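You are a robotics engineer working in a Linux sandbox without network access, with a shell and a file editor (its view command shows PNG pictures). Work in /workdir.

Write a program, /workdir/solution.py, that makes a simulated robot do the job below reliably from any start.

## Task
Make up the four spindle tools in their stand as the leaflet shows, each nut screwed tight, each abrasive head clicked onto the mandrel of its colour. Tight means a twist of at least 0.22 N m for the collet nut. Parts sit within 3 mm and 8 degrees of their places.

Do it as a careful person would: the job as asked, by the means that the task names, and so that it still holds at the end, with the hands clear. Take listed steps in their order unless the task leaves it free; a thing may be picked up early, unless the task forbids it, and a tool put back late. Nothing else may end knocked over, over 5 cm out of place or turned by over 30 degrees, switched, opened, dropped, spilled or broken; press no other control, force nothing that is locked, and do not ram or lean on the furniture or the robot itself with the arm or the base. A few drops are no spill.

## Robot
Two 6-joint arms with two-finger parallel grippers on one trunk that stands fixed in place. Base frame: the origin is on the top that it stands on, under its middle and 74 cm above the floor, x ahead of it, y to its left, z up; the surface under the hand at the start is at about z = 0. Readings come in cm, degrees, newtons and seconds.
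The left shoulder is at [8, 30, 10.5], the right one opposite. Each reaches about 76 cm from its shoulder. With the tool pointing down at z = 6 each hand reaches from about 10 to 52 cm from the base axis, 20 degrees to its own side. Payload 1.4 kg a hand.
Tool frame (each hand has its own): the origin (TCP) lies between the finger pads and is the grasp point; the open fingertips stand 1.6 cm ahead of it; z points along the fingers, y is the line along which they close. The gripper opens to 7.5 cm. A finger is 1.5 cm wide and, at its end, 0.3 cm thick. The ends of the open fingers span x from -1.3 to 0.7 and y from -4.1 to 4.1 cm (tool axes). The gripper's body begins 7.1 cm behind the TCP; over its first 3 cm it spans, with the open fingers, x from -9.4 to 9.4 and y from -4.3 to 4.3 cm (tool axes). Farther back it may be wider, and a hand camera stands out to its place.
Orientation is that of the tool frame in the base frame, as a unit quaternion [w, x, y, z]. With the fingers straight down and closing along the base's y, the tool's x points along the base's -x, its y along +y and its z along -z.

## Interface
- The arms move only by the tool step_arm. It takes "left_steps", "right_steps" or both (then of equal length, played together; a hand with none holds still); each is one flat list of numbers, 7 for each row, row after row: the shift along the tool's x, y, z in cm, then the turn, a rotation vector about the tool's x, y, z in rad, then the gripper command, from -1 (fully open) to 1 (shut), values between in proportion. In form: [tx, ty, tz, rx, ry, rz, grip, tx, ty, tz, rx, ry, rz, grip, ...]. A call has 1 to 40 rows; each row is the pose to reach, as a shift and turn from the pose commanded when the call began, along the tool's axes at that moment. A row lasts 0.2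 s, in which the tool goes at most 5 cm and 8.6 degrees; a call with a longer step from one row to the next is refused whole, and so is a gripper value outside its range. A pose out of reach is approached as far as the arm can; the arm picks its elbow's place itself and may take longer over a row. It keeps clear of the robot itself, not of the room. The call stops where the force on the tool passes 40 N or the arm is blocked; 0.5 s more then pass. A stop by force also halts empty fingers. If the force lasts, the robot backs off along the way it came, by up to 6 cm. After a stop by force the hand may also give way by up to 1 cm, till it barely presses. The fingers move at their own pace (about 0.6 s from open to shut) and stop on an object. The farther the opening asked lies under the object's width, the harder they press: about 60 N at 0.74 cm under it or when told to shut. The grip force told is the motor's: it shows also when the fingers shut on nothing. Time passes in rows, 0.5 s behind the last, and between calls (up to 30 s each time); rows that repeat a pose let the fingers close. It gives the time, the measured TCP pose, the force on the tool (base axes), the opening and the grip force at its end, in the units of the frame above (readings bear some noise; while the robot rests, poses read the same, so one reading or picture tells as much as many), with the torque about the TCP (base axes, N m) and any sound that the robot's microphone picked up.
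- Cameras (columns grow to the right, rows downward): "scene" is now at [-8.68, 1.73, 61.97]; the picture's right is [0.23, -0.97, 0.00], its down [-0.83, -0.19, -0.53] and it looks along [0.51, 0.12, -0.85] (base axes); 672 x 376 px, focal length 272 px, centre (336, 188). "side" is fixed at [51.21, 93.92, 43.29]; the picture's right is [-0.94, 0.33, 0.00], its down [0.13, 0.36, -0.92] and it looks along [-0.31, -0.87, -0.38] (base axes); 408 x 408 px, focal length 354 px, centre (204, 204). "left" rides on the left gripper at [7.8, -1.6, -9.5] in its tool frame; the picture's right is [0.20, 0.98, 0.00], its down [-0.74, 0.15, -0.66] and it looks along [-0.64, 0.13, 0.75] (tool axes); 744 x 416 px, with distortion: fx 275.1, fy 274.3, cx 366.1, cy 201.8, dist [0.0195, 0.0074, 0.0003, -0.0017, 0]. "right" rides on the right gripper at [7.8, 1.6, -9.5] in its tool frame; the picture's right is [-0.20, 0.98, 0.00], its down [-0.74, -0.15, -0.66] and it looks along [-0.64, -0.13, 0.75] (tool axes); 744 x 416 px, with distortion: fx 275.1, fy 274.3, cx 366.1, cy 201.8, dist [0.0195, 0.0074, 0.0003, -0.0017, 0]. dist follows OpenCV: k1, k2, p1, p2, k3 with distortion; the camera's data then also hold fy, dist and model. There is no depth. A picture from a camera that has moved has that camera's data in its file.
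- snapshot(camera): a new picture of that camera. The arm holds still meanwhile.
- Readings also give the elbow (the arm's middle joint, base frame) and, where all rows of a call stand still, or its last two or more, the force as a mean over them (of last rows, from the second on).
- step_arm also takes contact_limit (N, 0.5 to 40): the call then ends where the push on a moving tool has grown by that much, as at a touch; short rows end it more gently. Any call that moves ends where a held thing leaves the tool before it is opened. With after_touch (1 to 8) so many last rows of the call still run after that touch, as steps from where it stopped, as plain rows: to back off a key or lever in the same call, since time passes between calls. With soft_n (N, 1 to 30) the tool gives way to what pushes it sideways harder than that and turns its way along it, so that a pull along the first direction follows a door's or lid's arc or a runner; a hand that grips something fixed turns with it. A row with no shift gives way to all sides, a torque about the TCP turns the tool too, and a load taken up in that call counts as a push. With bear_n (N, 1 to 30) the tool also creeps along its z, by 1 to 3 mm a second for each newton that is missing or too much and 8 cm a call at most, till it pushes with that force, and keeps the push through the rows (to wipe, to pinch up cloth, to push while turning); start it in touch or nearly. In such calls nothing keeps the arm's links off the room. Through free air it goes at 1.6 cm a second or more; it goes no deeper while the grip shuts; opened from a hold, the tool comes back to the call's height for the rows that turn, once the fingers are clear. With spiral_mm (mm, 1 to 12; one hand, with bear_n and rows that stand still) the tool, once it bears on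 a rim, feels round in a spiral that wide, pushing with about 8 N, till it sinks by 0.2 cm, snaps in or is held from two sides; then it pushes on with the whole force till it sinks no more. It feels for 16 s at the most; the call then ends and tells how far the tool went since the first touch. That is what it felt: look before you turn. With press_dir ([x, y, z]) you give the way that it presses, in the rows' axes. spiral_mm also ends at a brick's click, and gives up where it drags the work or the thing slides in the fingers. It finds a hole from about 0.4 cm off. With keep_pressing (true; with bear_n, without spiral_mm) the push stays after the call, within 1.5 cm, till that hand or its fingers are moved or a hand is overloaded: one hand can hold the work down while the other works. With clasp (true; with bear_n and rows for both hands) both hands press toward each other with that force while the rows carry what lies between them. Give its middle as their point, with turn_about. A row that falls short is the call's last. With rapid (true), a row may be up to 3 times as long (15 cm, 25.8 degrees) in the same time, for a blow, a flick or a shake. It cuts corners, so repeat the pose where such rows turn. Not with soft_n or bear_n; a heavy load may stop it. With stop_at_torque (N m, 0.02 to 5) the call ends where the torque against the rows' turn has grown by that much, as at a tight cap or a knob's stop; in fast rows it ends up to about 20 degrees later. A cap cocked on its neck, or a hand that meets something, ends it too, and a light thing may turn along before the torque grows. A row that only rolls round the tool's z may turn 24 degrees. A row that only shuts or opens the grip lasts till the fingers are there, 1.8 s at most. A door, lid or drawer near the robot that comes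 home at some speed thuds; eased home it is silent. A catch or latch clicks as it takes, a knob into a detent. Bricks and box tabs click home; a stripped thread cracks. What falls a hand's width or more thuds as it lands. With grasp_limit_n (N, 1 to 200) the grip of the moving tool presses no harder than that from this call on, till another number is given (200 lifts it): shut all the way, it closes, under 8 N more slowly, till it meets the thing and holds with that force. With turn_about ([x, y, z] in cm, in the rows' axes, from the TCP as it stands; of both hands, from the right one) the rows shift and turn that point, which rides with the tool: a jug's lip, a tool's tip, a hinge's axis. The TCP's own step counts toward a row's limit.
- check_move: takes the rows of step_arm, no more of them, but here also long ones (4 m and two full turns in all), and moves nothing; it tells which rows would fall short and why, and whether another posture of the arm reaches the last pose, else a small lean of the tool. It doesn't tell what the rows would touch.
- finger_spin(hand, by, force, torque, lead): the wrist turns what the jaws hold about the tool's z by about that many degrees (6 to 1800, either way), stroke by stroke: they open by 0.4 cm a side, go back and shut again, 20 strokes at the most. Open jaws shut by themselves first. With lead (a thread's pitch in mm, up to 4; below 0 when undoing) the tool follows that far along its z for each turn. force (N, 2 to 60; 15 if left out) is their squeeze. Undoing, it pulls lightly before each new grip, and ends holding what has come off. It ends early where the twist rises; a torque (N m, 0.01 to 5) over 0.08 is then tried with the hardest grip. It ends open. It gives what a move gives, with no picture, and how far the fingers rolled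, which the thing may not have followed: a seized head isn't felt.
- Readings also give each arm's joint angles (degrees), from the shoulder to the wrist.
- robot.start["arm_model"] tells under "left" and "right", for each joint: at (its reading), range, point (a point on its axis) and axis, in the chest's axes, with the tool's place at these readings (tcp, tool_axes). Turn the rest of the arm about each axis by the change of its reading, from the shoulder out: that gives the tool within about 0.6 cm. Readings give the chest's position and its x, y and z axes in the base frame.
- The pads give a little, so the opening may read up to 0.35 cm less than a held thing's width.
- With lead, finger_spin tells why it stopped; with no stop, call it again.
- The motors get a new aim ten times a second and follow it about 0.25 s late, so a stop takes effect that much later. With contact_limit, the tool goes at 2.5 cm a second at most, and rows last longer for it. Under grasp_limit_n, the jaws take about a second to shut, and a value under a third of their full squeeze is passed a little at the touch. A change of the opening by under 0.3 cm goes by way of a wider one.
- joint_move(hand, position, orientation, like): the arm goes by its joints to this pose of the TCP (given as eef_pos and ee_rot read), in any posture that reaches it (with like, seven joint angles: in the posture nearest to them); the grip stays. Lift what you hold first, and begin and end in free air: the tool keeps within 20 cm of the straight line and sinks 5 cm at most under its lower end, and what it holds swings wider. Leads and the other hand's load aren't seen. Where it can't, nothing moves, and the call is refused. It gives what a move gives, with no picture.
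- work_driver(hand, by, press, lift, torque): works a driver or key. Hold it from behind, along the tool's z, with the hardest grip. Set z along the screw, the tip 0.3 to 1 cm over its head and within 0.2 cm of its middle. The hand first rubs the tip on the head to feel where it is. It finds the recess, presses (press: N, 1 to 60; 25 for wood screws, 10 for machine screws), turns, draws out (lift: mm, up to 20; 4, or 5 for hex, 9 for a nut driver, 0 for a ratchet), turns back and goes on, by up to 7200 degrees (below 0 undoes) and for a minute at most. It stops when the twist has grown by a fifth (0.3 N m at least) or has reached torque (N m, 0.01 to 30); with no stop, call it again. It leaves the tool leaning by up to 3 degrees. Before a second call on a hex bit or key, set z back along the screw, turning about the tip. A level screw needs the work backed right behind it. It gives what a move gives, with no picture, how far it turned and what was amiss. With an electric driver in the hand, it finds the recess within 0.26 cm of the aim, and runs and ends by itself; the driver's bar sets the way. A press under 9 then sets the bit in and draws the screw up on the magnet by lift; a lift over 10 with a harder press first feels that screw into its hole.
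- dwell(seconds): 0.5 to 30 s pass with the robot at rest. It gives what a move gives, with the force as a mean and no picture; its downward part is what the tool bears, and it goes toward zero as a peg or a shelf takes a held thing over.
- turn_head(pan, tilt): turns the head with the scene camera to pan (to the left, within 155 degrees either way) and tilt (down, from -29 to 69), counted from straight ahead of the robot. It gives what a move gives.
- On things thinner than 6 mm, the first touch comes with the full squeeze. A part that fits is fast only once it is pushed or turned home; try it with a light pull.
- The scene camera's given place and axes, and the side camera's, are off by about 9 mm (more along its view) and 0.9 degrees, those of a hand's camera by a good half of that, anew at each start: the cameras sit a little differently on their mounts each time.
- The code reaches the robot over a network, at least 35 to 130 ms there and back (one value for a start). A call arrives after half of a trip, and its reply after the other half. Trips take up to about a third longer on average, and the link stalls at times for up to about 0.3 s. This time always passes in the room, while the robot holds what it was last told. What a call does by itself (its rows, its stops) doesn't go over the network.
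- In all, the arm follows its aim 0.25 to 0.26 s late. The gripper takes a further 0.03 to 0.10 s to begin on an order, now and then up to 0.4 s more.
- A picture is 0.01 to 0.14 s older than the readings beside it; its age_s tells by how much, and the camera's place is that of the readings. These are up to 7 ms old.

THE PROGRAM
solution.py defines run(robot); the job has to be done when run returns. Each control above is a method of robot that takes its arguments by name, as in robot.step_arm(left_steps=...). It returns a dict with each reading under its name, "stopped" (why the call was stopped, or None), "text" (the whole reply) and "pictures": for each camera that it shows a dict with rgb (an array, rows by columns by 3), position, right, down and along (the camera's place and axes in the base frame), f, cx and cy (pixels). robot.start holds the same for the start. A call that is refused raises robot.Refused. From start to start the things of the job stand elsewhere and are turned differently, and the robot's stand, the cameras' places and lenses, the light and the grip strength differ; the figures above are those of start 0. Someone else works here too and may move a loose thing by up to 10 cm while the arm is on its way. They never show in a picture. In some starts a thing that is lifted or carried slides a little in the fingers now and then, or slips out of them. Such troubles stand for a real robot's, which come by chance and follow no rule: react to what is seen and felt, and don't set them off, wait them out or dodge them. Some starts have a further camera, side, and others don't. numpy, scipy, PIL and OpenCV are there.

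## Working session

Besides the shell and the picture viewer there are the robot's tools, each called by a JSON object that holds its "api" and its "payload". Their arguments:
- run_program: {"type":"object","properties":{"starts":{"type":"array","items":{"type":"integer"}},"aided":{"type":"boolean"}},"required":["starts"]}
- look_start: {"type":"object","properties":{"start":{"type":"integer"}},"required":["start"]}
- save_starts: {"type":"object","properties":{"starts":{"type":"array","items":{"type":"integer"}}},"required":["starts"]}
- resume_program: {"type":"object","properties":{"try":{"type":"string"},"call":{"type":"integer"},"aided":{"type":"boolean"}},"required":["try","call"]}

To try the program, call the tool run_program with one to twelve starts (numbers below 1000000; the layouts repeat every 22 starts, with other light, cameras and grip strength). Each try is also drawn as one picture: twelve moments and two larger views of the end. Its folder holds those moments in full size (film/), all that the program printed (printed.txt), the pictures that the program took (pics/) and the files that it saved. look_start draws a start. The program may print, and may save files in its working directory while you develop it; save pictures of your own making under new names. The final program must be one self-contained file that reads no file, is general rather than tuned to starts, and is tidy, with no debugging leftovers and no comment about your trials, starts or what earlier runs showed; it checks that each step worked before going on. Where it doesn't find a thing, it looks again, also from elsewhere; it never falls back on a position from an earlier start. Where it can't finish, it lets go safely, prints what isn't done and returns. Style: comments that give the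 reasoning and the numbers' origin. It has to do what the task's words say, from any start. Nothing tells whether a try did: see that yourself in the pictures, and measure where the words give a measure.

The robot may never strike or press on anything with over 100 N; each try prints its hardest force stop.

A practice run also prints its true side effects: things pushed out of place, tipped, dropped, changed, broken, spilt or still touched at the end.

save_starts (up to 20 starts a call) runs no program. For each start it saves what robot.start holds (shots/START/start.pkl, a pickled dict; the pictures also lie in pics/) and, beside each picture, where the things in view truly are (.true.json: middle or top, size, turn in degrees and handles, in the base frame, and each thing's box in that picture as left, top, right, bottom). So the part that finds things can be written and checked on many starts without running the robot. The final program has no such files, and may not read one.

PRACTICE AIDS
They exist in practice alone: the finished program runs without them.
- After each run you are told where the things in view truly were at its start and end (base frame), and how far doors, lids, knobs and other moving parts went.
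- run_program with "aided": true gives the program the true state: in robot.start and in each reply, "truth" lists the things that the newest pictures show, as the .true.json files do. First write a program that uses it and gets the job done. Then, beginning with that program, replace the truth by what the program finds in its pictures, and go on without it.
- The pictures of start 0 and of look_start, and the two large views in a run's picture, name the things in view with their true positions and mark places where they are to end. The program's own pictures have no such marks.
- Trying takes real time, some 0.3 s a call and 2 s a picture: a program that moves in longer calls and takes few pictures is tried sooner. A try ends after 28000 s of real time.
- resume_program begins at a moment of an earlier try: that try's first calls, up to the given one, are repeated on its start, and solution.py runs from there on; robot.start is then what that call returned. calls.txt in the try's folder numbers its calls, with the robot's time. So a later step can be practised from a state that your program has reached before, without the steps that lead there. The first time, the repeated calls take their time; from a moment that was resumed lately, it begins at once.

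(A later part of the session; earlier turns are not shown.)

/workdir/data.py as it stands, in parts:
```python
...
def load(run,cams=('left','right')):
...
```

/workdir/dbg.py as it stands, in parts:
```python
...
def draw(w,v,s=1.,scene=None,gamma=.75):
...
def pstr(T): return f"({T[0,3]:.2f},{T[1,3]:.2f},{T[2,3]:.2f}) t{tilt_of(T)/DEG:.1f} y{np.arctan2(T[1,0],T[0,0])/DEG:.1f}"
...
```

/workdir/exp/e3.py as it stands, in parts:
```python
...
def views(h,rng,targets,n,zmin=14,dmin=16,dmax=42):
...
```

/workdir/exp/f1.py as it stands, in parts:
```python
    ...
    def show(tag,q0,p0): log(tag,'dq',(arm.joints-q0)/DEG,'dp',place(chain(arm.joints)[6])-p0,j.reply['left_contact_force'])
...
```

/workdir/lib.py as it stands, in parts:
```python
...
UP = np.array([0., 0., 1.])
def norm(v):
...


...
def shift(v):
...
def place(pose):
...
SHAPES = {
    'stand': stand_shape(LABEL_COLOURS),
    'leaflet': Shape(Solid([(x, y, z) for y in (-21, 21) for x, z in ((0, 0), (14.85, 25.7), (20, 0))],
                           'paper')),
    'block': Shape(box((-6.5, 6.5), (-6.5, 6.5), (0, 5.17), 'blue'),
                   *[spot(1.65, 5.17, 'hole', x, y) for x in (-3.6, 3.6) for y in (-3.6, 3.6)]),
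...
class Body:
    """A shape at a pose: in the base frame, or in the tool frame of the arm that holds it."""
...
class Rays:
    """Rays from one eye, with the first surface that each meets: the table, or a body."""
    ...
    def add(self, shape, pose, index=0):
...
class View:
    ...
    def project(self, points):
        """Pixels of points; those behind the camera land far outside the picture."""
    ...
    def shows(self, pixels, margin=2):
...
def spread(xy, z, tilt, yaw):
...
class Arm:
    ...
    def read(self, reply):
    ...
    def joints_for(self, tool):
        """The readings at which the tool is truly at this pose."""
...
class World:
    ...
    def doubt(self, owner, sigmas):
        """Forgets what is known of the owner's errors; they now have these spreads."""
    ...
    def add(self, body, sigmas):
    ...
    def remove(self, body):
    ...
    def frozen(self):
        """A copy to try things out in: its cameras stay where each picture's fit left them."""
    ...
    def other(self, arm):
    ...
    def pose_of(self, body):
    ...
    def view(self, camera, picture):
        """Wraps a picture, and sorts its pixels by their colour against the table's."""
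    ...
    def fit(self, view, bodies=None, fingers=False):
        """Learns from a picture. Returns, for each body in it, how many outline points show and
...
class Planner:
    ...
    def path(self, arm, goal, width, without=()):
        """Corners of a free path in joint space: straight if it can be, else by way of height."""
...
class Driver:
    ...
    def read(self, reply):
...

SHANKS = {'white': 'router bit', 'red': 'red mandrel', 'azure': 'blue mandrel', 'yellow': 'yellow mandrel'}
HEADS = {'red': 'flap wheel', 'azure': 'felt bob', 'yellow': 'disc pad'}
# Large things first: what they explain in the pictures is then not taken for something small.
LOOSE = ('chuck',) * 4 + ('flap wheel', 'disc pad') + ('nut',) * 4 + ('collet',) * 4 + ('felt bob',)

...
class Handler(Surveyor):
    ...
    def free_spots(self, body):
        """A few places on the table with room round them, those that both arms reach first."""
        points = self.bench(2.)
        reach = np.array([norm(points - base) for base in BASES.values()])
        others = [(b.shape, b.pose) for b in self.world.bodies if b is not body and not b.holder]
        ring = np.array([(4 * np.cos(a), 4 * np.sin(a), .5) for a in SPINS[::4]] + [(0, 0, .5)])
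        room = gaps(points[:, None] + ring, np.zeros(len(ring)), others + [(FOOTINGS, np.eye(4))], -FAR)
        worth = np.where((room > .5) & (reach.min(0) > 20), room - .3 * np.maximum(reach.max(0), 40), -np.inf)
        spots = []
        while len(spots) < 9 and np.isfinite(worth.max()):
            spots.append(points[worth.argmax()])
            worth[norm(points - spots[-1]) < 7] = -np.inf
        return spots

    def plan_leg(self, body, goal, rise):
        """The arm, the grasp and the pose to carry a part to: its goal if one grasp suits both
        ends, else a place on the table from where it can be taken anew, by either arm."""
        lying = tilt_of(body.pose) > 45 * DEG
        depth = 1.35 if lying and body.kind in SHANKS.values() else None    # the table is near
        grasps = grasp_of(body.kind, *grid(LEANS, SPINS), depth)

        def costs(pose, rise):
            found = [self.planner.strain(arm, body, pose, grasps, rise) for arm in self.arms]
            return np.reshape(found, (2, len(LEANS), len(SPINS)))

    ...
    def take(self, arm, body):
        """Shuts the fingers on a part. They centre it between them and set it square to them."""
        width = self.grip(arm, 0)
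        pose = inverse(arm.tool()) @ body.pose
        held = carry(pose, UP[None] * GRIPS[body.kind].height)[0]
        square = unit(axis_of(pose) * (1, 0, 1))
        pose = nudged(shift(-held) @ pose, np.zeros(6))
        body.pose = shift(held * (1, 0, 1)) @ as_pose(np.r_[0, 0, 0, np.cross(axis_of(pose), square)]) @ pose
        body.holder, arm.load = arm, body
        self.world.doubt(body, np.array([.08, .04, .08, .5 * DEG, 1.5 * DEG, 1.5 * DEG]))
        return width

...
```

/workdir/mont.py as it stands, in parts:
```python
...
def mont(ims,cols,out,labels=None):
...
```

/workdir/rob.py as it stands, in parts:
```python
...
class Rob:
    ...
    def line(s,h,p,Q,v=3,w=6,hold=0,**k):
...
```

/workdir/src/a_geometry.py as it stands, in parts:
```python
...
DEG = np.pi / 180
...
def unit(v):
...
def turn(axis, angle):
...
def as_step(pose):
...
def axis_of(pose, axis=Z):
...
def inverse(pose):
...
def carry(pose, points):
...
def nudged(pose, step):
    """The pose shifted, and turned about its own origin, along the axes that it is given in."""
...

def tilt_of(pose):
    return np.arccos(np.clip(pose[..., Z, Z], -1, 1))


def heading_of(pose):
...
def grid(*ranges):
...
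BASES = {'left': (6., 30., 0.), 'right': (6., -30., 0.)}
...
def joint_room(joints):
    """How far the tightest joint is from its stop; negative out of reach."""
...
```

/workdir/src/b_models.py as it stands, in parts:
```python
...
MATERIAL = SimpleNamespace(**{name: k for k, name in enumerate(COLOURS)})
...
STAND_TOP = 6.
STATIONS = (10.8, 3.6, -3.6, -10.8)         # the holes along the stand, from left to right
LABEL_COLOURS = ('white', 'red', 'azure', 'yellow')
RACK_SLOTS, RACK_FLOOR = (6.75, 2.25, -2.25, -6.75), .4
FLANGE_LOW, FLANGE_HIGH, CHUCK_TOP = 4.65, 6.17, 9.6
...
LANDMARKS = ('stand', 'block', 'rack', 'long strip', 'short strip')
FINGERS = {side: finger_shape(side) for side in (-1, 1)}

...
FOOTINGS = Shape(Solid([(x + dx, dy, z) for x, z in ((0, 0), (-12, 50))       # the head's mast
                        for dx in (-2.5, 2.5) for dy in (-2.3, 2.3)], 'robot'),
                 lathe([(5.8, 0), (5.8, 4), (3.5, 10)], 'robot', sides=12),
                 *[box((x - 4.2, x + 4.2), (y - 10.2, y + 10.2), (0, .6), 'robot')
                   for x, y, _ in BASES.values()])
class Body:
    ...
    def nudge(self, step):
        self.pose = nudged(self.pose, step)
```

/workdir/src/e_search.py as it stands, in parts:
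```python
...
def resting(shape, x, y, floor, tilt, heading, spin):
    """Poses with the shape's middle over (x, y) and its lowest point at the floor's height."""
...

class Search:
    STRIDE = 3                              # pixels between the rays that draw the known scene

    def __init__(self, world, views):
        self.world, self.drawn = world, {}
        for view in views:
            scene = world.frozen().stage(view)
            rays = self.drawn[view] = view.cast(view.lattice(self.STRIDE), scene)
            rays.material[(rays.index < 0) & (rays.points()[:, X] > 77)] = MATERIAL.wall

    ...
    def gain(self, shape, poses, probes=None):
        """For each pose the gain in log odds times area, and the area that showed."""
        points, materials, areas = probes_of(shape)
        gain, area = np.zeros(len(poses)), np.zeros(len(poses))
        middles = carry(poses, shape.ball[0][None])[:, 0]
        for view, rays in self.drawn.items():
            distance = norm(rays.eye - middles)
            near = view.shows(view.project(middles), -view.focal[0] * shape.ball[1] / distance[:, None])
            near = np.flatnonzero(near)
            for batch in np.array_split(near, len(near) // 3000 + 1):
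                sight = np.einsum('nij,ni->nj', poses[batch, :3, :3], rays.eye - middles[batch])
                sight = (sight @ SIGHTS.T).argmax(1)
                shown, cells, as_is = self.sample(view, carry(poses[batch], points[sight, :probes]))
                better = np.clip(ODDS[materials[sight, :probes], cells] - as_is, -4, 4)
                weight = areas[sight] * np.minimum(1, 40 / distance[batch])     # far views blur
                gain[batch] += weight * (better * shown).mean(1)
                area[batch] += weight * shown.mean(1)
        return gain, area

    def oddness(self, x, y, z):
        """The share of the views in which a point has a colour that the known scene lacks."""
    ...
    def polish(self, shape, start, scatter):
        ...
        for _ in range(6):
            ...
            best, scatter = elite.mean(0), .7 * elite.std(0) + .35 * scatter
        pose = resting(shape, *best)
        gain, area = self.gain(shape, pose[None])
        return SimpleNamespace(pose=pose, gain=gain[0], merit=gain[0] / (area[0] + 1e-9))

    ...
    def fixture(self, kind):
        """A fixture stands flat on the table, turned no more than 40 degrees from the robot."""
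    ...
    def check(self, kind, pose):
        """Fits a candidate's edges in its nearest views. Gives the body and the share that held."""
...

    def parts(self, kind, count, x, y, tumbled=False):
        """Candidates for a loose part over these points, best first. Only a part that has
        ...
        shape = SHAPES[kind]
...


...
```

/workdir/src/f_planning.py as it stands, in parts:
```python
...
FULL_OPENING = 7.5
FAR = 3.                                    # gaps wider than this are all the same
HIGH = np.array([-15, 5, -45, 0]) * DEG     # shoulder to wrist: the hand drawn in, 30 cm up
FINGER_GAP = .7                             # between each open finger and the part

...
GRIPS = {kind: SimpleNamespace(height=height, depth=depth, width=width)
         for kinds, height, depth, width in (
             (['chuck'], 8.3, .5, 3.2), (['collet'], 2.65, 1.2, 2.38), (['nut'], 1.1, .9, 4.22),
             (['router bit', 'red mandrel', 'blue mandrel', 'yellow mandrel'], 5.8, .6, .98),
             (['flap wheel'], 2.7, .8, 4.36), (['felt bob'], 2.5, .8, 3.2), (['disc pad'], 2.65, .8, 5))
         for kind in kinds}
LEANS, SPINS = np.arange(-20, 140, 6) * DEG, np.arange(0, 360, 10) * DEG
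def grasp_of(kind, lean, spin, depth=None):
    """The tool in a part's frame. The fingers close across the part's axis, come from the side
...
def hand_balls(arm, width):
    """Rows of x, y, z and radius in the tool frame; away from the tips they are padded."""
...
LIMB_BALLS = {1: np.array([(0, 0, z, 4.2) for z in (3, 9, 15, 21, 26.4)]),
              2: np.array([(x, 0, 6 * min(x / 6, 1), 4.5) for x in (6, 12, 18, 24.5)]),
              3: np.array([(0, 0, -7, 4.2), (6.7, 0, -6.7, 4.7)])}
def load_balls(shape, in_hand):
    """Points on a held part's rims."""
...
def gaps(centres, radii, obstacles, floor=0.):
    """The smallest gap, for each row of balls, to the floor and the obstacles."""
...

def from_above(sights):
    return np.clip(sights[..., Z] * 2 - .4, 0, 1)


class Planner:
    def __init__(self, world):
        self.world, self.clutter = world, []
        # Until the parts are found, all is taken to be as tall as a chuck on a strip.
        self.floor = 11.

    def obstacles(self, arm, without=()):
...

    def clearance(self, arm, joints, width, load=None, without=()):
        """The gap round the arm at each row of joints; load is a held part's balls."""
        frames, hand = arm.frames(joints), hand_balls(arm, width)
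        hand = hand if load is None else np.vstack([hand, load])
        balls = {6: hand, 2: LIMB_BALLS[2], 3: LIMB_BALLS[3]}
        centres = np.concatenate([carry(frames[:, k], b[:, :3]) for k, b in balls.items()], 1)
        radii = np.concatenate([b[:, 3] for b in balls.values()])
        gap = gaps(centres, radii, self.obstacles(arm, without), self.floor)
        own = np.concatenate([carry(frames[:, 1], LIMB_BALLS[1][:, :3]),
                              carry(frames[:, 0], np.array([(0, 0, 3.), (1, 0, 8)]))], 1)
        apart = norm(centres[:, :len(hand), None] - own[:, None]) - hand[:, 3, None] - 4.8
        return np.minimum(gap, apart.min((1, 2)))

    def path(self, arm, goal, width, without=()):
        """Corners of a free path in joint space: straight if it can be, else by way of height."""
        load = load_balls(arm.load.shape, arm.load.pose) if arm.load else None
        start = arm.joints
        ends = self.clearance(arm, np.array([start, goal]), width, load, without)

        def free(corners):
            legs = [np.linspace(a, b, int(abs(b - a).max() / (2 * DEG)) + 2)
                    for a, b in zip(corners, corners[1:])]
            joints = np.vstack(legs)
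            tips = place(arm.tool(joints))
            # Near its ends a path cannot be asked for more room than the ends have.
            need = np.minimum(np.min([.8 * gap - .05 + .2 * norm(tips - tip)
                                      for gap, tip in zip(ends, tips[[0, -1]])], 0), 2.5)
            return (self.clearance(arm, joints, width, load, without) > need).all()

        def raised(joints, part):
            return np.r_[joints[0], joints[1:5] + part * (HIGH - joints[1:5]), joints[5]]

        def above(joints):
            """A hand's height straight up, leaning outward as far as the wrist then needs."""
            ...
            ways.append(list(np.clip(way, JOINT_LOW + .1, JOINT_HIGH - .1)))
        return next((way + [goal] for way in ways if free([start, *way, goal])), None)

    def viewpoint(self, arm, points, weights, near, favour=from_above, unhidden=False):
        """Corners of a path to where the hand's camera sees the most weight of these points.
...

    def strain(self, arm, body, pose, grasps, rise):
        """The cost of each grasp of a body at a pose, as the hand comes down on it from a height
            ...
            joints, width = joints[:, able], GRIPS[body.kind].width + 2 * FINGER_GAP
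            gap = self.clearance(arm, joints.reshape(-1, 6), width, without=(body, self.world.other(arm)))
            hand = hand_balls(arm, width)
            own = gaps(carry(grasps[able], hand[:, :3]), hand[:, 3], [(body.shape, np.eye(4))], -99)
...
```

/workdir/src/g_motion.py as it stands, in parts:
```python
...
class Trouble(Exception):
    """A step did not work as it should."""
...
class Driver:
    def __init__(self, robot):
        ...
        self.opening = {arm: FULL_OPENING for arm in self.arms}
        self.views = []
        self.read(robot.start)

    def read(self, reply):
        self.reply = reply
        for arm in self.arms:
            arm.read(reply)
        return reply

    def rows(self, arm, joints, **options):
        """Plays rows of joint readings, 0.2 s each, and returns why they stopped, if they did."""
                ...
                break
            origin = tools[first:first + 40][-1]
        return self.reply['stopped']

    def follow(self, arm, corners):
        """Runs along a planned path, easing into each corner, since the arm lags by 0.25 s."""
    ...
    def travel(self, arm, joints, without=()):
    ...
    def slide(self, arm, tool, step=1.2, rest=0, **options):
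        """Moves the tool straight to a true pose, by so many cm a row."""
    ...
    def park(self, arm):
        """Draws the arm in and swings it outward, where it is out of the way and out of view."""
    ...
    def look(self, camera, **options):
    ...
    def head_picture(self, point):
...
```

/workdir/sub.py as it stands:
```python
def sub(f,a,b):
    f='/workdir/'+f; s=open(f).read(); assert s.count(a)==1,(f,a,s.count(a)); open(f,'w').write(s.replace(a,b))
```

```bash
cd /workdir; cat data.py; cat tmp/t8.py | head -40; ls runs/008_start14 runs/008_start6 | head -80; grep -l "felt bob" shots/*/pics/*.true.json | head
```

```text
import pickle,glob,cv2,json,os
from kin import *
def load(run,cams=('left','right')):
    L=pickle.load(open(f'{run}/log.pkl','rb')); out=[]
    files={c:sorted(glob.glob(f'{run}/pics/*_{c}.png'),key=lambda f:int(os.path.basename(f).split('_')[0])) for c in cams}
    files={c:[f for f in v if not os.path.basename(f).startswith('000_')] for c,v in files.items()}
    last=L[0][2]
    for e in L[1:]:
        if 'left_eef_pos' in e[2]: last=e[2]
        if e[0]=='snapshot' and e[1]['camera'] in cams:
            c=e[1]['camera']; p=dict(e[2]['pictures'][c]); f=files[c].pop(0)
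            p.update(cam=c,file=f,rgb=cv2.imread(f)[...,::-1].copy(),last=last,R=Ro.from_matrix(np.array([p['right'],p['down'],p['along']]).T).as_matrix(),c=np.array(p['position']))
            if c in BASE: p.update(q=e[2]['q'][c],pose=e[2]['pose'][c],cmd=e[3][c])
            out.append(p)
    return out
def Kof(p): return np.array([[p['f'],0,p['cx']],[0,p.get('fy',p['f']),p['cy']],[0,0,1]]),np.array(p.get('dist',np.zeros(5)),float)
import sys; sys.path.insert(0,'/workdir')
from dbg import *
O=pickle.load(open('runs/012_start6/hand.pkl','rb'))
class U(pickle.Unpickler):
    def persistent_load(s,k): return None if k=='robot' else globals()[k[6:]] if k.startswith('class ') else SHAPES[k]
arm=U(open('runs/008_start6/survey_70.ck','rb')).load().arms[0]
def V(o):
    v=View.__new__(View); v.rgb,v.pose,v.w,v.focal,v.centre,v.lens,v.q=o; v.size=np.array([744,416]); return v
xs,ys,zs=np.arange(-12,12,.25),np.arange(-10,10,.25),np.arange(-14,10,.25)
P=np.stack(grid(xs,ys,zs),-1).astype(np.float32); ims=[]
for fr,off in ((3,(0,0,0)),(2,(18,0,4))):
    out=np.zeros(len(P),np.int8); seen=out.copy()
    for o in O[::2]:
        v=V(o); F=arm.frames(v.q); v.pose=inverse(F[fr]@shift(off))@F[6]@v.pose; g=cv2.GaussianBlur(v.rgb.astype(np.float32),(0,0),.6); b=g.max(2); bright=(b>100)|((g.max(2)-g.min(2))>16)
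        if fr==2: bright=(g.max(2)-g.min(2))>16
        bright=cv2.erode(bright.astype(np.uint8),np.ones((2,2)))>0
        u=v.project(P); ok=v.shows(u); u=np.clip(u+.5,0,v.size-1).astype(int); out+=ok&bright[u[:,1],u[:,0]]
    M=(out<1).reshape(len(xs),len(ys),len(zs)); B=LIMB_BALLS[fr]-(*off,0)
    for ax,(a,b),(ia,ib) in ((1,(xs,zs),(0,2)),(0,(ys,zs),(1,2)),(2,(xs,ys),(0,1))):
        S=M.sum(ax); I=np.clip(255-(S>0)*40-S*4,0,255).astype(np.uint8).T; I=cv2.cvtColor(cv2.resize(I,None,fx=5,fy=5,interpolation=0),cv2.COLOR_GRAY2BGR)
        f=lambda p,q:(int((p-a[0]+.1)*20),int((q-b[0]+.1)*20))
        for k in range(-20,13,2):
            cv2.line(I,f(k,-30),f(k,30),(255,200,120),1); cv2.line(I,f(-30,k),f(30,k),(255,200,120),1); cv2.putText(I,str(k),(f(k,0)[0],12),0,.4,(255,0,0)); cv2.putText(I,str(k),(0,f(0,k)[1]),0,.4,(255,0,0))
        for c in B: cv2.circle(I,f(c[ia],c[ib]),int(c[3]*20),(0,0,255),1)
        ims.append(I)
mont(ims,3,'tmp/a.png')
runs/008_start14:
calls.pkl
calls.txt
film
film.png
log.txt
o0006_scene.jpg
o0008_scene.jpg
o0011_left.jpg
o0013_left.jpg
o0015_scene.jpg
o0017_left.jpg
o0019_left.jpg
o0022_left.jpg
o0024_left.jpg
o0027_left.jpg
o0029_left.jpg
o0031_left.jpg
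o0034_left.jpg
o0036_left.jpg
o0038_left.jpg
o0042_right.jpg
o0044_right.jpg
o0046_right.jpg
o0048_right.jpg
o0050_right.jpg
o0052_scene.jpg
o0054_right.jpg
o0056_right.jpg
o0058_right.jpg
o0061_right.jpg
o0063_right.jpg
o0065_right.jpg
o0067_right.jpg
o0069_side.jpg
pics
printed.txt
solution.py
survey_69.ck

runs/008_start6:
calls.pkl
calls.txt
film
film.png
log.txt
o0006_scene.jpg
o0008_scene.jpg
o0010_left.jpg
o0012_left.jpg
o0014_scene.jpg
o0016_left.jpg
o0019_left.jpg
o0021_left.jpg
o0023_left.jpg
o0025_left.jpg
o0027_left.jpg
o0030_left.jpg
o0032_left.jpg
o0034_left.jpg
o0037_left.jpg
o0041_right.jpg
o0043_right.jpg
o0045_scene.jpg
o0048_right.jpg
o0050_scene.jpg
o0053_right.jpg
o0055_right.jpg
o0057_right.jpg
o0059_right.jpg
o0061_right.jpg
o0064_right.jpg
o0066_right.jpg
o0068_right.jpg
o0070_side.jpg
pics
printed.txt
solution.py
survey_70.ck
shots/20/pics/000_left.true.json
shots/20/pics/000_right.true.json
shots/20/pics/000_scene.true.json
shots/20/pics/000_side.true.json
```

```bash
cd /workdir; cat > rep.py <<'E'
"""Offline access to a run's pictures: shots(run) -> [(call, camera, picture, reply)]; ck(file) -> job."""
from dbg import *
import lib
def shots(run):
    calls=pickle.load(open(f'runs/{run}/calls.pkl','rb')); out=[]; last=None
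    files=sorted([f for f in glob.glob(f'runs/{run}/pics/*.png') if not os.path.basename(f).startswith('000_')],key=lambda f:int(os.path.basename(f).split('_')[0]))
    for n,(name,k,r) in enumerate(calls,1):
        if 'left_eef_pos' in r: last=r
        if name=='snapshot':
            f=files.pop(0); assert f.endswith(k['camera']+'.png'),(f,k)
            out.append((n,k['camera'],f,last))
    return out
def picture(f):
    p=json.load(open(f[:-4]+'.json')); p['rgb']=cv2.imread(f)[...,::-1].copy(); return p
def view_of(w,s):
    for a in w.arms.values(): a.read(s[3])
    v=w.view(s[1],picture(s[2])); v.n=s[0]; return v
def ck(f):
    class U(pickle.Unpickler):
        def persistent_load(s,k): return None if k=='robot' else getattr(lib,k[6:]) if k.startswith('class ') else SHAPES[k]
    return U(open(f,'rb')).load()
E
cat runs/008_start6/pics/$(ls runs/008_start6/pics | sed -n 9p) | head -50; cat > tmp/t9.py <<'E'
import sys; sys.path.insert(0,'/workdir')
from rep import *
j=ck('runs/008_start6/survey_70.ck'); w=j.world
V=[view_of(w,s) for s in shots('008_start6')]
b=w.add(Body('felt bob',shift((55.1,-32.5,0))),spread(.3,.01,.1,0))
V.sort(key=lambda v:norm(place(v.pose)-place(b.pose))); ims=[]
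for v in V:
    u=v.project(place(b.pose)+UP*2.5)
    if v.shows(u,25) and len(ims)<8:
        print(v.n,w.fit(v).get(b),pstr(b.pose),norm(place(v.pose)-place(b.pose)))
        I=draw(w,v,5); x,y=(u*5).astype(int); J=cv2.resize(v.rgb[...,::-1],None,fx=5,fy=5,interpolation=cv2.INTER_CUBIC)
        ims+=[A[max(y-150,0):y+150,max(x-150,0):x+150] for A in (J,I)]
mont(ims,4,'tmp/a.png')
E
export OMP_NUM_THREADS=1; python tmp/t9.py
```

```text
{"position": [-8.72, -2.85, 62.27], "right": [-0.3648, -0.9311, 0.0], "down": [-0.7722, 0.3025, -0.5588], "along": [0.5203, -0.2038, -0.8293], "f": 254.9, "cx": 336.0, "cy": 188.0, "age_s": 0.02}55 (np.int64(38), np.float64(0.9210526315789473)) (55.03,-32.70,-0.00) t0.0 y0.0 38.75979158043342
66 (np.int64(33), np.float64(0.9393939393939394)) (55.06,-32.69,-0.00) t0.0 y0.0 43.174932073230444
37 (np.int64(28), np.float64(1.0)) (55.07,-32.67,-0.00) t0.0 y0.0 47.284451300542784
57 (np.int64(26), np.float64(0.9230769230769231)) (55.06,-32.67,-0.00) t0.0 y0.0 48.82870549889273
```

View /workdir/tmp/a.png

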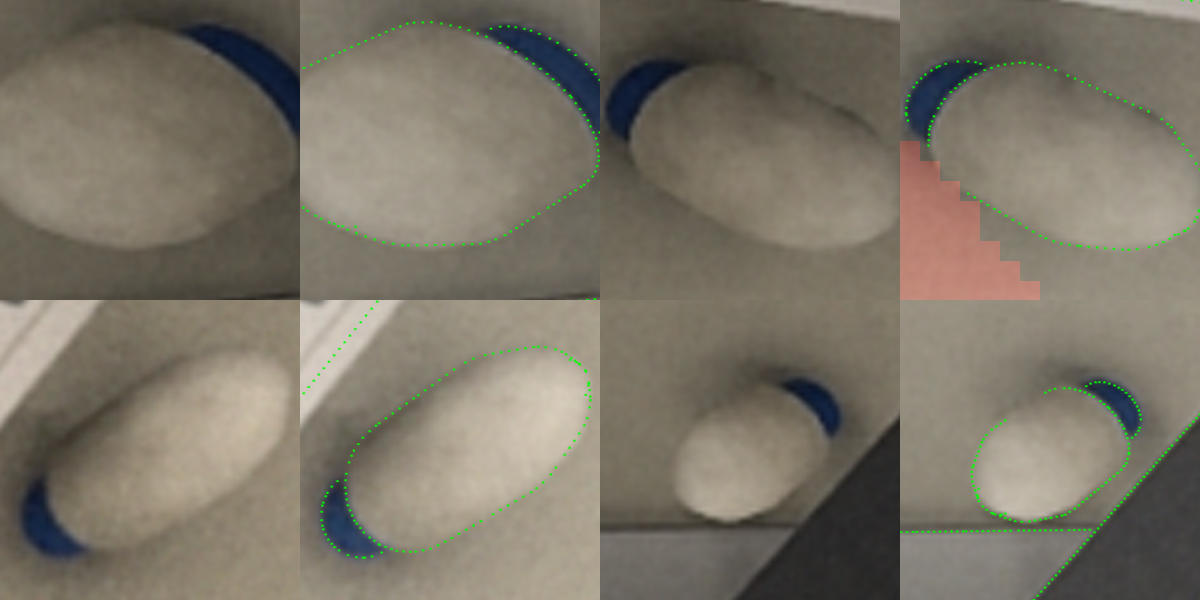

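```bash
cd /workdir; cp -r src tmp/src_ctx3; cat > tmp/ed1.py <<'E'
import sys; sys.path.insert(0,'/workdir')
from sub import sub
# ---- geometry helper
sub('src/a_geometry.py','''def tilt_of(pose):''','''def laid_on(pose, other):
    """The pose brought to the other's origin and z axis by the least turn."""
    across = np.cross(axis_of(pose), axis_of(other))
    angle = np.arctan2(norm(across), axis_of(pose) @ axis_of(other))
    return nudged(pose, np.r_[place(other) - place(pose), unit(across) * angle])


def tilt_of(pose):''')
sub('src/b_models.py','''        self.pose = nudged(self.pose, step)
''','''        moved = nudged(self.pose, step)
        # Pictures say nothing of how a round part is turned about its axis.
        self.pose = laid_on(self.pose, moved) if self.kind in ROUND else moved

    def middle(self, pose=None):
        return carry(self.pose if pose is None else pose, self.shape.ball[0][None])[0]
''')
sub('src/b_models.py','''FINGERS = {side''','''SHANKS = {'white': 'router bit', 'red': 'red mandrel', 'azure': 'blue mandrel', 'yellow': 'yellow mandrel'}
HEADS = {'red': 'flap wheel', 'azure': 'felt bob', 'yellow': 'disc pad'}
ROUND = ('collet', 'nut', *SHANKS.values(), *HEADS.values())
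FINGERS = {side''')
# ---- search
f='src/e_search.py'
sub(f,'''class Search:
''','''def heights(x, y, bodies):
    """The height of whatever is uppermost at these places."""
    eye = np.array([np.mean(x), np.mean(y), 900.])
    return Rays(eye, unit(np.c_[x, y, 0 * x] - eye), [(b, b.pose) for b in bodies]).points()[:, Z]


class Search:
''')
sub(f,'''                area[batch] += weight * shown.mean(1)
''','''                # Felt has the table's colour, so it cannot be expected to gain anything.
                area[batch] += weight * (shown * (materials[sight, :probes] != MATERIAL.felt)).mean(1)
''')
s=open('/workdir/'+f).read(); i=s.index('    def parts(self')
s=s[:i]+'''    def parts(self, kind, count, x, y, tumbled=False, likely=()):
        """Candidates for a loose part over these points or at likely poses, best first. Only a
        part that has tumbled may stand on its head."""
        shape = SHAPES[kind]
        floor = heights(x, y, [b for b in self.world.bodies if b.kind in LANDMARKS])
        if kind == 'felt bob':              # only the rim of its hub stands out
            odd = np.max([self.oddness(x + dx, y + dy, floor + .4)[0] for dx, dy in zip(*grid((-.6, .6), (-.6, .6)))], 0)
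        else:
            odd = self.oddness(x, y, floor + .6 * shape.height)[0]
        k, tilt = grid(np.flatnonzero(odd > .2), (0, np.pi)[:1 + tumbled])
        starts = np.c_[x[k], y[k], floor[k] + .2, tilt, np.zeros((len(k), 2))]
        found = self.best(shape, starts, (.5, .5, .4, .12, 1.5, 1.5), count + 2)
        odd = self.oddness(x, y, floor + .8 * shape.radius)[0]
        k, heading = grid(np.flatnonzero(odd > .4), np.arange(0, 360, 30) * DEG)
        starts = np.c_[x[k], y[k], floor[k], 0 * k + 84 * DEG, heading, heading]
        found += self.best(shape, starts, (.5, .5, .1, .2, .2, 1.), count // 2 + 2)
        found += [self.rate(shape, pose) for pose in likely]
        found = [f for f in found if f.merit > .4 and (tumbled or tilt_of(f.pose) < 120 * DEG)]
        for f in found:
            f.body, f.share = self.check(kind, f.pose)
        return sorted(found, key=lambda f: -f.merit * f.share**3 * f.gain**.3)


def at_rest(kind, pose, others):
    """A rough pose of a loose part put straight if it stands, and the spreads of its errors."""
    if tilt_of(pose) > 9 * DEG:
        return pose, spread(.25, .2, 4, 8)
    x, y, _ = Body(kind, pose).middle()
    under = heights(np.r_[x + .3], np.r_[y + .3], [b for b in others if b.kind in LANDMARKS])[0]
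    pose = shift((x, y, under if under < 1 else place(pose)[Z])) @ turn(Z, heading_of(pose))
    return pose, spread(.25, .01 if under < .1 else .1, .2 if under < .1 else 1.5, 15)


'''
open('/workdir/'+f,'w').write(s)
sub(f,'''        pose = resting(shape, *best)
        gain, area''','''        return self.rate(shape, resting(shape, *best))

    def rate(self, shape, pose):
        gain, area''')
# ---- planning
f='src/f_planning.py'
sub(f,'''FINGER_GAP = .7 ''','''OVERHEAD = 11.                              # clears the tallest loose thing, a chuck on a strip
FINGER_GAP = .7 ''')
sub(f,'''        self.world, self.clutter = world, []
        # Until the parts are found, all is taken to be as tall as a chuck on a strip.
        self.floor = 11.
''','''        self.world, self.clutter = world, []
''')
s=open('/workdir/'+f).read(); i=s.index('    def clearance(self'); k=s.index('        def raised(')
s=s[:i]+'''    def clearance(self, arm, joints, width, load=None, without=()):
        """At each row of joints the gap round the arm, and the height of its lowest point.
        The load is a held part's balls."""
        frames, hand = arm.frames(joints), hand_balls(arm, width)
        hand = hand if load is None else np.vstack([hand, load])
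        balls = {6: hand, 2: LIMB_BALLS[2], 3: LIMB_BALLS[3]}
        centres = np.concatenate([carry(frames[:, k], b[:, :3]) for k, b in balls.items()], 1)
        radii = np.concatenate([b[:, 3] for b in balls.values()])
        gap = gaps(centres, radii, self.obstacles(arm, without))
        own = np.concatenate([carry(frames[:, 1], LIMB_BALLS[1][:, :3]),
                              carry(frames[:, 0], np.array([(0, 0, 3.), (1, 0, 8)]))], 1)
        apart = norm(centres[:, :len(hand), None] - own[:, None]) - hand[:, 3, None] - 4.8
        return np.minimum(gap, apart.min((1, 2))), (centres[..., Z] - radii).min(1)

    def path(self, arm, goal, width, without=()):
        """Corners of a free path in joint space: straight if it can be, else by way of height.
        Since things may have been moved, it keeps overhead except near its ends."""
        load = load_balls(arm.load.shape, arm.load.pose) if arm.load else None
        start = arm.joints
        end_gaps, end_lows = self.clearance(arm, np.array([start, goal]), width, load, without)

        def free(corners, climb):
            legs = [np.linspace(a, b, int(abs(b - a).max() / (2 * DEG)) + 2)
                    for a, b in zip(corners, corners[1:])]
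            joints = np.vstack(legs)
            tips = place(arm.tool(joints))
            off = tips[:, None] - tips[[0, -1]]
            gap, low = self.clearance(arm, joints, width, load, without)
            # Near its ends a path cannot be asked for more room than the ends have.
            return ((gap > (.8 * end_gaps - .05 + .2 * norm(off)).min(1).clip(max=2.5)).all() and
                    (low > (end_lows - 1 + climb * norm(off[..., :2])).min(1).clip(max=OVERHEAD)).all())

'''+s[k:]
open('/workdir/'+f,'w').write(s)
sub(f,'''        return next((way + [goal] for way in ways if free([start, *way, goal])), None)
''','''        return next((way + [goal] for climb in (.5, 0) for way in ways if free([start, *way, goal], climb)), None)
''')
s=open('/workdir/'+f).read(); i=s.index('    def viewpoint(self'); k=s.index('    def strain(')
s=s[:i]+'''    def viewpoint(self, arm, points, weights, near, around=None):
        """Corners of a path to where the hand's camera sees the most weight of these points, and
        what each is worth from there. Closer than near is worth no more. If joints are given to
        stay around, the view is sought there."""
        random = self.world.random
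        if around is None:
            towards = points[weights > 0] - BASES[arm.name]
            bearings = (np.arctan2(towards[:, Y], towards[:, X]) / DEG).clip(-140, 140)
            low = (max(bearings.min() - 40, -130), -40, -50, -70, -50, -112)
            high = (min(bearings.max() + 40, 130), 70, 60, -5, 50, 112)
            joints, around, hurry = random.uniform(low, high, (12000, 6)) * DEG, arm.joints, .06
        else:
            joints, hurry = around + (random.normal(size=(4000, 6)) * (6, 14, 14, 18, 10, 15) - (0, 10, 5, 0, 0, 0)) * DEG, .4
        cameras = arm.tool(joints) @ arm.mount()
        keep = (cameras[:, Z, Z] < -.4) & (place(cameras)[:, Z] > OVERHEAD + 7) & (joint_room(joints) > 3 * DEG)
        joints, cameras = joints[keep], cameras[keep]
        local = carry(inverse(cameras), points)
        across, down = (local[..., k] / np.maximum(local[..., Z], .1) for k in (X, Y))
        # The picture spans 1.3 by 0.72 each way; the fingers fill a wedge from its middle down.
        shown = (abs(across) < 1.2) & (abs(down) < .66) & (down < np.maximum(-.2, abs(across) - .7))
        sight = place(cameras)[:, None] - points
        steep = np.clip(2 * unit(sight)[..., Z] - .4, 0, 1)
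        worth = shown * np.minimum(1, near / norm(sight)) * steep / (1 + .3 * across**2)
        best = np.argsort(-worth @ weights * (1 - hurry * abs(joints - around).max(1)))[:600]
        for batch in np.array_split(best, 6) if len(best) > 5 else ():
            gap, low = self.clearance(arm, joints[batch], FULL_OPENING)
            for k in batch[(gap >= FAR - .5) & (low > OVERHEAD + 1.5)][:2]:
                way = self.path(arm, joints[k], FULL_OPENING)
                if way and worth[k] @ weights > 0:
                    return way, worth[k]
        return None, 0 * weights

'''+s[k:]
s=s.replace('''def from_above(sights):
    return np.clip(sights[..., Z] * 2 - .4, 0, 1)


''','')
s=s.replace("without=(body, self.world.other(arm)))\n","without=(body, self.world.other(arm)))[0]\n")
open('/workdir/'+f,'w').write(s)
E
python tmp/ed1.py
cat > src/h_survey.py <<'E'
# ---------------------------------------------------------------------------------------------
# Getting to know the bench, and keeping track of what lies on it.
# ---------------------------------------------------------------------------------------------

# Large things first: what they explain in the pictures is then not taken for something small.
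NEEDED = {'chuck': 4, 'flap wheel': 1, 'disc pad': 1, 'nut': 4, 'collet': 4, 'felt bob': 1,
          **dict.fromkeys(SHANKS.values(), 1)}
SURE = .5           # a part that is there shows over 0.6 of its edges, an empty place under 0.4


class Surveyor(Driver):
    def __init__(self, robot):
        super().__init__(robot)
        self.stand, self.fast, self.tumbled = None, [], set()   # fast: the parts in the stand
        self.lost = []                      # parts that are no longer where they were believed

    def all(self, kind):
        return [body for body in self.world.bodies if body.kind == kind]

    def missing(self):
        return {kind: count - len(self.all(kind)) for kind, count in NEEDED.items() if count > len(self.all(kind))}

    def bench(self, spacing, centres=(), radius=np.inf):
        """Points on the table within the arms' reach, or those of them near some centres.
        The table is 130 cm long, with the stand in its middle."""
        x, y = grid(np.arange(-5, 65, spacing), place(self.stand.pose)[Y] + np.arange(-63, 63, spacing))
        reach = np.min([np.hypot(x - bx, y - by) for bx, by, _ in BASES.values()], 0)
        near = np.min([np.hypot(x - cx, y - cy) for cx, cy, _ in centres] or [0 * x], 0)
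        return np.c_[x, y, 0 * x][(5 < reach) & (reach < 66) & (near < radius)]

    def rise(self):
        """Lifts both hands straight up, before anything is known of what stands round them."""
        for arm in self.arms:
            self.slide(arm, nudged(arm.tool(), (-2, 0, 20 - place(arm.tool())[Z], 0, -25 * DEG, 0)), 2.5)
            self.park(arm)

    def add_fixtures(self, search, kinds, sigmas):
        for kind in kinds:
            found = not self.all(kind) and search.fixture(kind)
            if found and found.merit > 1.5:
                search.add(self.world.add(Body(kind, found.pose), sigmas))

    def find_stand(self):
        for spread_out in (18, 0, 36):
            for y in {-spread_out, spread_out}:
                self.head_picture((30, y))
            self.add_fixtures(Search(self.world, self.views), ('stand', 'block'), spread(2, 0, 0, 3))
            if self.all('stand'):
                self.stand, = self.all('stand')
                # The leaflet stands 23 cm behind it; until it is found it may be anywhere along there.
                self.planner.clutter = [Body('leaflet', self.stand.pose @ shift((21, y, 0))) for y in (-40, 0, 40)]
                return self.refit()
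        raise Trouble('the stand was not found')

    def marks(self):
        return np.vstack([carry(b.pose, b.shape.solids[0].points) for b in self.world.bodies if b.kind in LANDMARKS])

    def calibrate(self, arm):
        """A hand's camera learns its arm's errors on the fixtures."""
        marks, learnt = self.marks(), 0
        for _ in range(10):
            weights = self.world.random.uniform(.3, 1, len(marks))
            way, _ = self.planner.viewpoint(arm, marks, weights, 35)
            if way:
                self.follow(arm, way)
                learnt += bool(self.look(arm.name, fingers=True))
            if learnt == 2:
                return
        raise Trouble(f'the {arm.name} camera could not be matched to the stand')

    def scan(self, arm, cells, need, most):
        """Takes pictures of cells on the table for as long as a view is worth a good part of what
        they still need, which is counted down. A fixture in view keeps the picture's pose right."""
        marks, mine = self.marks(), cells[:, Y] * BASES[arm.name][Y] > 0
        enough = min(len(cells) * .2, 28)
        for _ in range(most):
            weights = np.r_[need.clip(0) * (.3 + mine), np.full(len(marks), .4 * enough / len(marks))]
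            if weights[:len(cells)].sum() < enough:
                break
            way, worth = self.planner.viewpoint(arm, np.vstack([cells, marks]), weights, 28)
            if worth[:len(cells)] @ weights[:len(cells)] < enough:
                break
            self.follow(arm, way)
            self.look(arm.name)
            need -= worth[:len(cells)]

    def refit(self):
        """Old pictures again, with all that has been learnt since."""
        for view in self.views:
            self.world.fit(view)
        return Search(self.world, [view for view in self.views if view.fitted])

    def survey(self):
        self.rise()
        self.find_stand()
        cells = self.bench(4.)
        need = np.full(len(cells), 2.2)
        for arm in self.arms:
            self.calibrate(arm)
            # The arm is over the middle now, so the head sees where it was parked.
            self.world.fit(self.head_picture((20, 1.5 * BASES[arm.name][Y])))
            self.scan(arm, cells, need, 10)
            self.park(arm)
            self.add_fixtures(self.refit(), ('block', 'leaflet', 'rack', 'long strip', 'short strip'),
                              spread(.5, 0, 0, 2))
            if self.all('leaflet'):
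                self.planner.clutter = []
        if 'side' in self.robot.start['pictures']:
            self.look('side')
        search, slots = self.refit(), self.slots()
        if slots:
            gains = np.array([search.gain(SHAPES[kind], np.array(slots))[0] for kind in SHANKS.values()])
            order = max(itertools.permutations(range(4)), key=lambda order: gains[range(4), order].sum())
            for kind, k in zip(SHANKS.values(), order):
                search.add(self.world.add(Body(kind, slots[k]), spread(.08, .05, 1, 0)))
        self.take_stock(search, self.bench(.8))
        self.restock()

    def slots(self):
        return [rack.pose @ shift((0, y, RACK_FLOOR)) for rack in self.all('rack') for y in RACK_SLOTS]

    def take_stock(self, search, points):
        """Adds the missing parts to the world, as far as they show over these points."""
        for kind, count in self.missing().items():
            likely = [b.pose for b in self.lost if b.kind == kind] + self.slots() * (kind in SHANKS.values())
            for found in search.parts(kind, count, points[:, X], points[:, Y], kind in self.tumbled, likely):
                others = [b for b in self.world.bodies if b.kind in NEEDED and not b.holder and
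                          (b.kind == kind or b not in self.fast)]
                apart = all(norm(found.body.middle() - b.middle()) > 2 for b in others)
                if apart and found.share > SURE and kind in self.missing():
                    pose, sigmas = at_rest(kind, found.body.pose, self.world.bodies)
                    search.add(self.world.add(Body(kind, pose), sigmas))
        self.lost = [body for body in self.lost if body.kind in self.missing()]

    def restock(self):
        """Looks for missing parts with new pictures, in widening circles round their last places."""
        for radius in (13, 26, np.inf, np.inf):
            self.views = self.views[:0] if len(self.views) > 8 or radius < 20 else self.views
            centres = [body.middle() for body in self.lost]
            if not self.missing():
                break
            if not centres and radius < np.inf:
                continue
            cells = self.bench(3. if radius < 20 else 4., centres, radius)
            need = np.full(len(cells), 1.8)
            for arm in sorted(self.arms, key=lambda arm: norm(cells - BASES[arm.name]).mean()):
                if (need > .5).mean() > .1:
                    self.park(self.world.other(arm))
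                    self.scan(arm, cells, need, 8)
            self.take_stock(Search(self.world, [view for view in self.views if view.fitted]),
                            self.bench(.8, centres, radius))

    def lose(self, body):
        if body.holder:
            body.pose, body.holder.load, body.holder = self.world.pose_of(body), None, None
            self.tumbled.add(body.kind)
        self.world.remove(body)
        self.lost.append(body)

    def audit(self, seen):
        """Loose parts whose edges and colours both are gone from the last picture have been
        moved. They are sought in that same picture first."""
        view = self.views[-1]
        for body, (count, share) in seen.items():
            if body.kind in NEEDED and body not in self.fast and not body.holder and count > 30 and share < .4:
                world = self.world.frozen()
                world.bodies.remove(body)
                if Search(world, [view]).rate(body.shape, body.pose).merit < .8:
                    self.lose(body)
                    self.take_stock(Search(self.world, [view]), self.bench(.8, [body.middle()], 13))


E
cat > src/i_handling.py <<'E'
# ---------------------------------------------------------------------------------------------
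# Picking parts up and putting them down.
# ---------------------------------------------------------------------------------------------

TURNED = (np.arange(len(SPINS))[:, None] + np.arange(len(SPINS))) % len(SPINS)
TOUCH = 9           # N; the joints' friction alone changes the force reading by up to 8
# How a held part may lie off, along the tool's axes: the pads leave it no play along y.
IN_HAND = np.array([.25, .04, .3, .7 * DEG, 4 * DEG, 1.5 * DEG])


class Handler(Surveyor):
    def rise_for(self, body, pose):
        """How far above a pose a part is free of all that is in or round it, and open fingers are
        free of the part."""
        x, y = grid(*[np.linspace(-1, 1, 13) * body.shape.radius] * 2)
        x, y, _ = (np.c_[x, y, 0 * x][np.hypot(x, y) <= body.shape.radius] + body.middle(pose)).T
        top = heights(x, y, [b for b in self.world.bodies if b is not body and not b.holder]).max()
        bottom = carry(pose, body.shape.points)[:, Z].min()
        return max(top + 1 - bottom, 4.2 if body.kind in SHANKS.values() else 3.2)

    def free_spots(self, body):
        """A few places on the table with room round them, those that both arms reach first."""
        points = self.bench(2.)
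        reach = np.array([norm(points - base) for base in BASES.values()])
        others = [(b.shape, b.pose) for b in self.world.bodies if b is not body and not b.holder]
        ring = np.array([(4 * np.cos(a), 4 * np.sin(a), .5) for a in SPINS[::4]] + [(0, 0, .5)])
        room = gaps(points[:, None] + ring, np.zeros(len(ring)), others + [(FOOTINGS, np.eye(4))], -FAR)
        worth = np.where((room > .5) & (reach.min(0) > 20), room - .3 * np.maximum(reach.max(0), 40), -np.inf)
        spots = []
        while len(spots) < 9 and np.isfinite(worth.max()):
            spots.append(points[worth.argmax()])
            worth[norm(points - spots[-1]) < 7] = -np.inf
        return spots

    def plan_leg(self, body, goal, relay=True):
        """The arm, the grasp and the pose to carry a part to: its goal if one grasp suits both
        ends, else a place on the table from where it can be taken anew, by either arm."""
        lying = tilt_of(body.pose) > 45 * DEG
        depth = 1.35 if lying and body.kind in SHANKS.values() else None    # the table is near
        grasps = grasp_of(body.kind, *grid(LEANS, SPINS), depth)

        def costs(pose):
            rise = self.rise_for(body, pose)
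            found = [self.planner.strain(arm, body, pose, grasps, rise) for arm in self.arms]
            return np.reshape(found, (2, len(LEANS), len(SPINS)))

        # Axes from here on: arm, lean, how the part is turned when set down, spin of the grasp.
        # The more the hand leans, the less its camera sees of the top of things.
        leaning = (abs(LEANS - 15 * DEG) / (35 * DEG))[:, None, None]**2
        here = costs(body.pose)[:, :, None] + leaning
        there = costs(goal)[..., TURNED]
        if body.kind == 'chuck':
            there[:, :, abs(np.sin(SPINS)) > .01] = np.inf
        plans = [(here + there, goal)]
        # A part that can be gripped with little lean can at least be stood up afterwards.
        onward = np.minimum(there.min(2, keepdims=True), 20 if lying else np.inf) + 3 * leaning
        for tilt, headings in ((0, [0]), (np.pi / 2, SPINS[::6])):
            if not relay or not np.isfinite(here.min()) or min(p[0].min() for p in plans) < (15 if tilt else 7):
                break
            for spot, heading in itertools.product(self.free_spots(body), headings):
                pose = resting(body.shape, *spot, tilt, heading, 0)
                between = costs(pose)[..., TURNED]
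                plans.append((here + between + (between + onward).min((0, 1, 3))[:, None] + 3, pose))
        total, pose = min(plans, key=lambda plan: plan[0].min())
        arm, lean, turned, spin = np.unravel_index(total.argmin(), total.shape)
        return SimpleNamespace(body=body, start=body.pose, goal=goal, pose=pose @ turn(Z, SPINS[turned]),
                               arm=self.arms[arm], grasp=grasp_of(body.kind, LEANS[lean], SPINS[spin], depth),
                               last=pose is goal, cost=total.min())

    def settle(self, arm, tool, **options):
        """Slides to a true pose, and again if the joints' friction has kept the tool off it."""
        for _ in range(3):
            if self.slide(arm, tool, **options) or norm(place(arm.tool()) - place(tool)) < .08:
                break
        return self.reply['stopped']

    def examine(self, arm, body, sigmas, poses=()):
        """Takes a picture and fits a part anew in it, from the best of these poses if some are
        given. Returns the share of its edges that were found, None if too few should show."""
        view = self.picture(arm.name)
        self.audit(self.world.fit(view, [b for b in self.world.bodies if b is not body], fingers=True))
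        if not view.fitted:
            return None
        if len(poses) > 1:
            body.pose = max((self.try_pose(view, body, pose, sigmas) for pose in poses), key=lambda t: t[0])[1]
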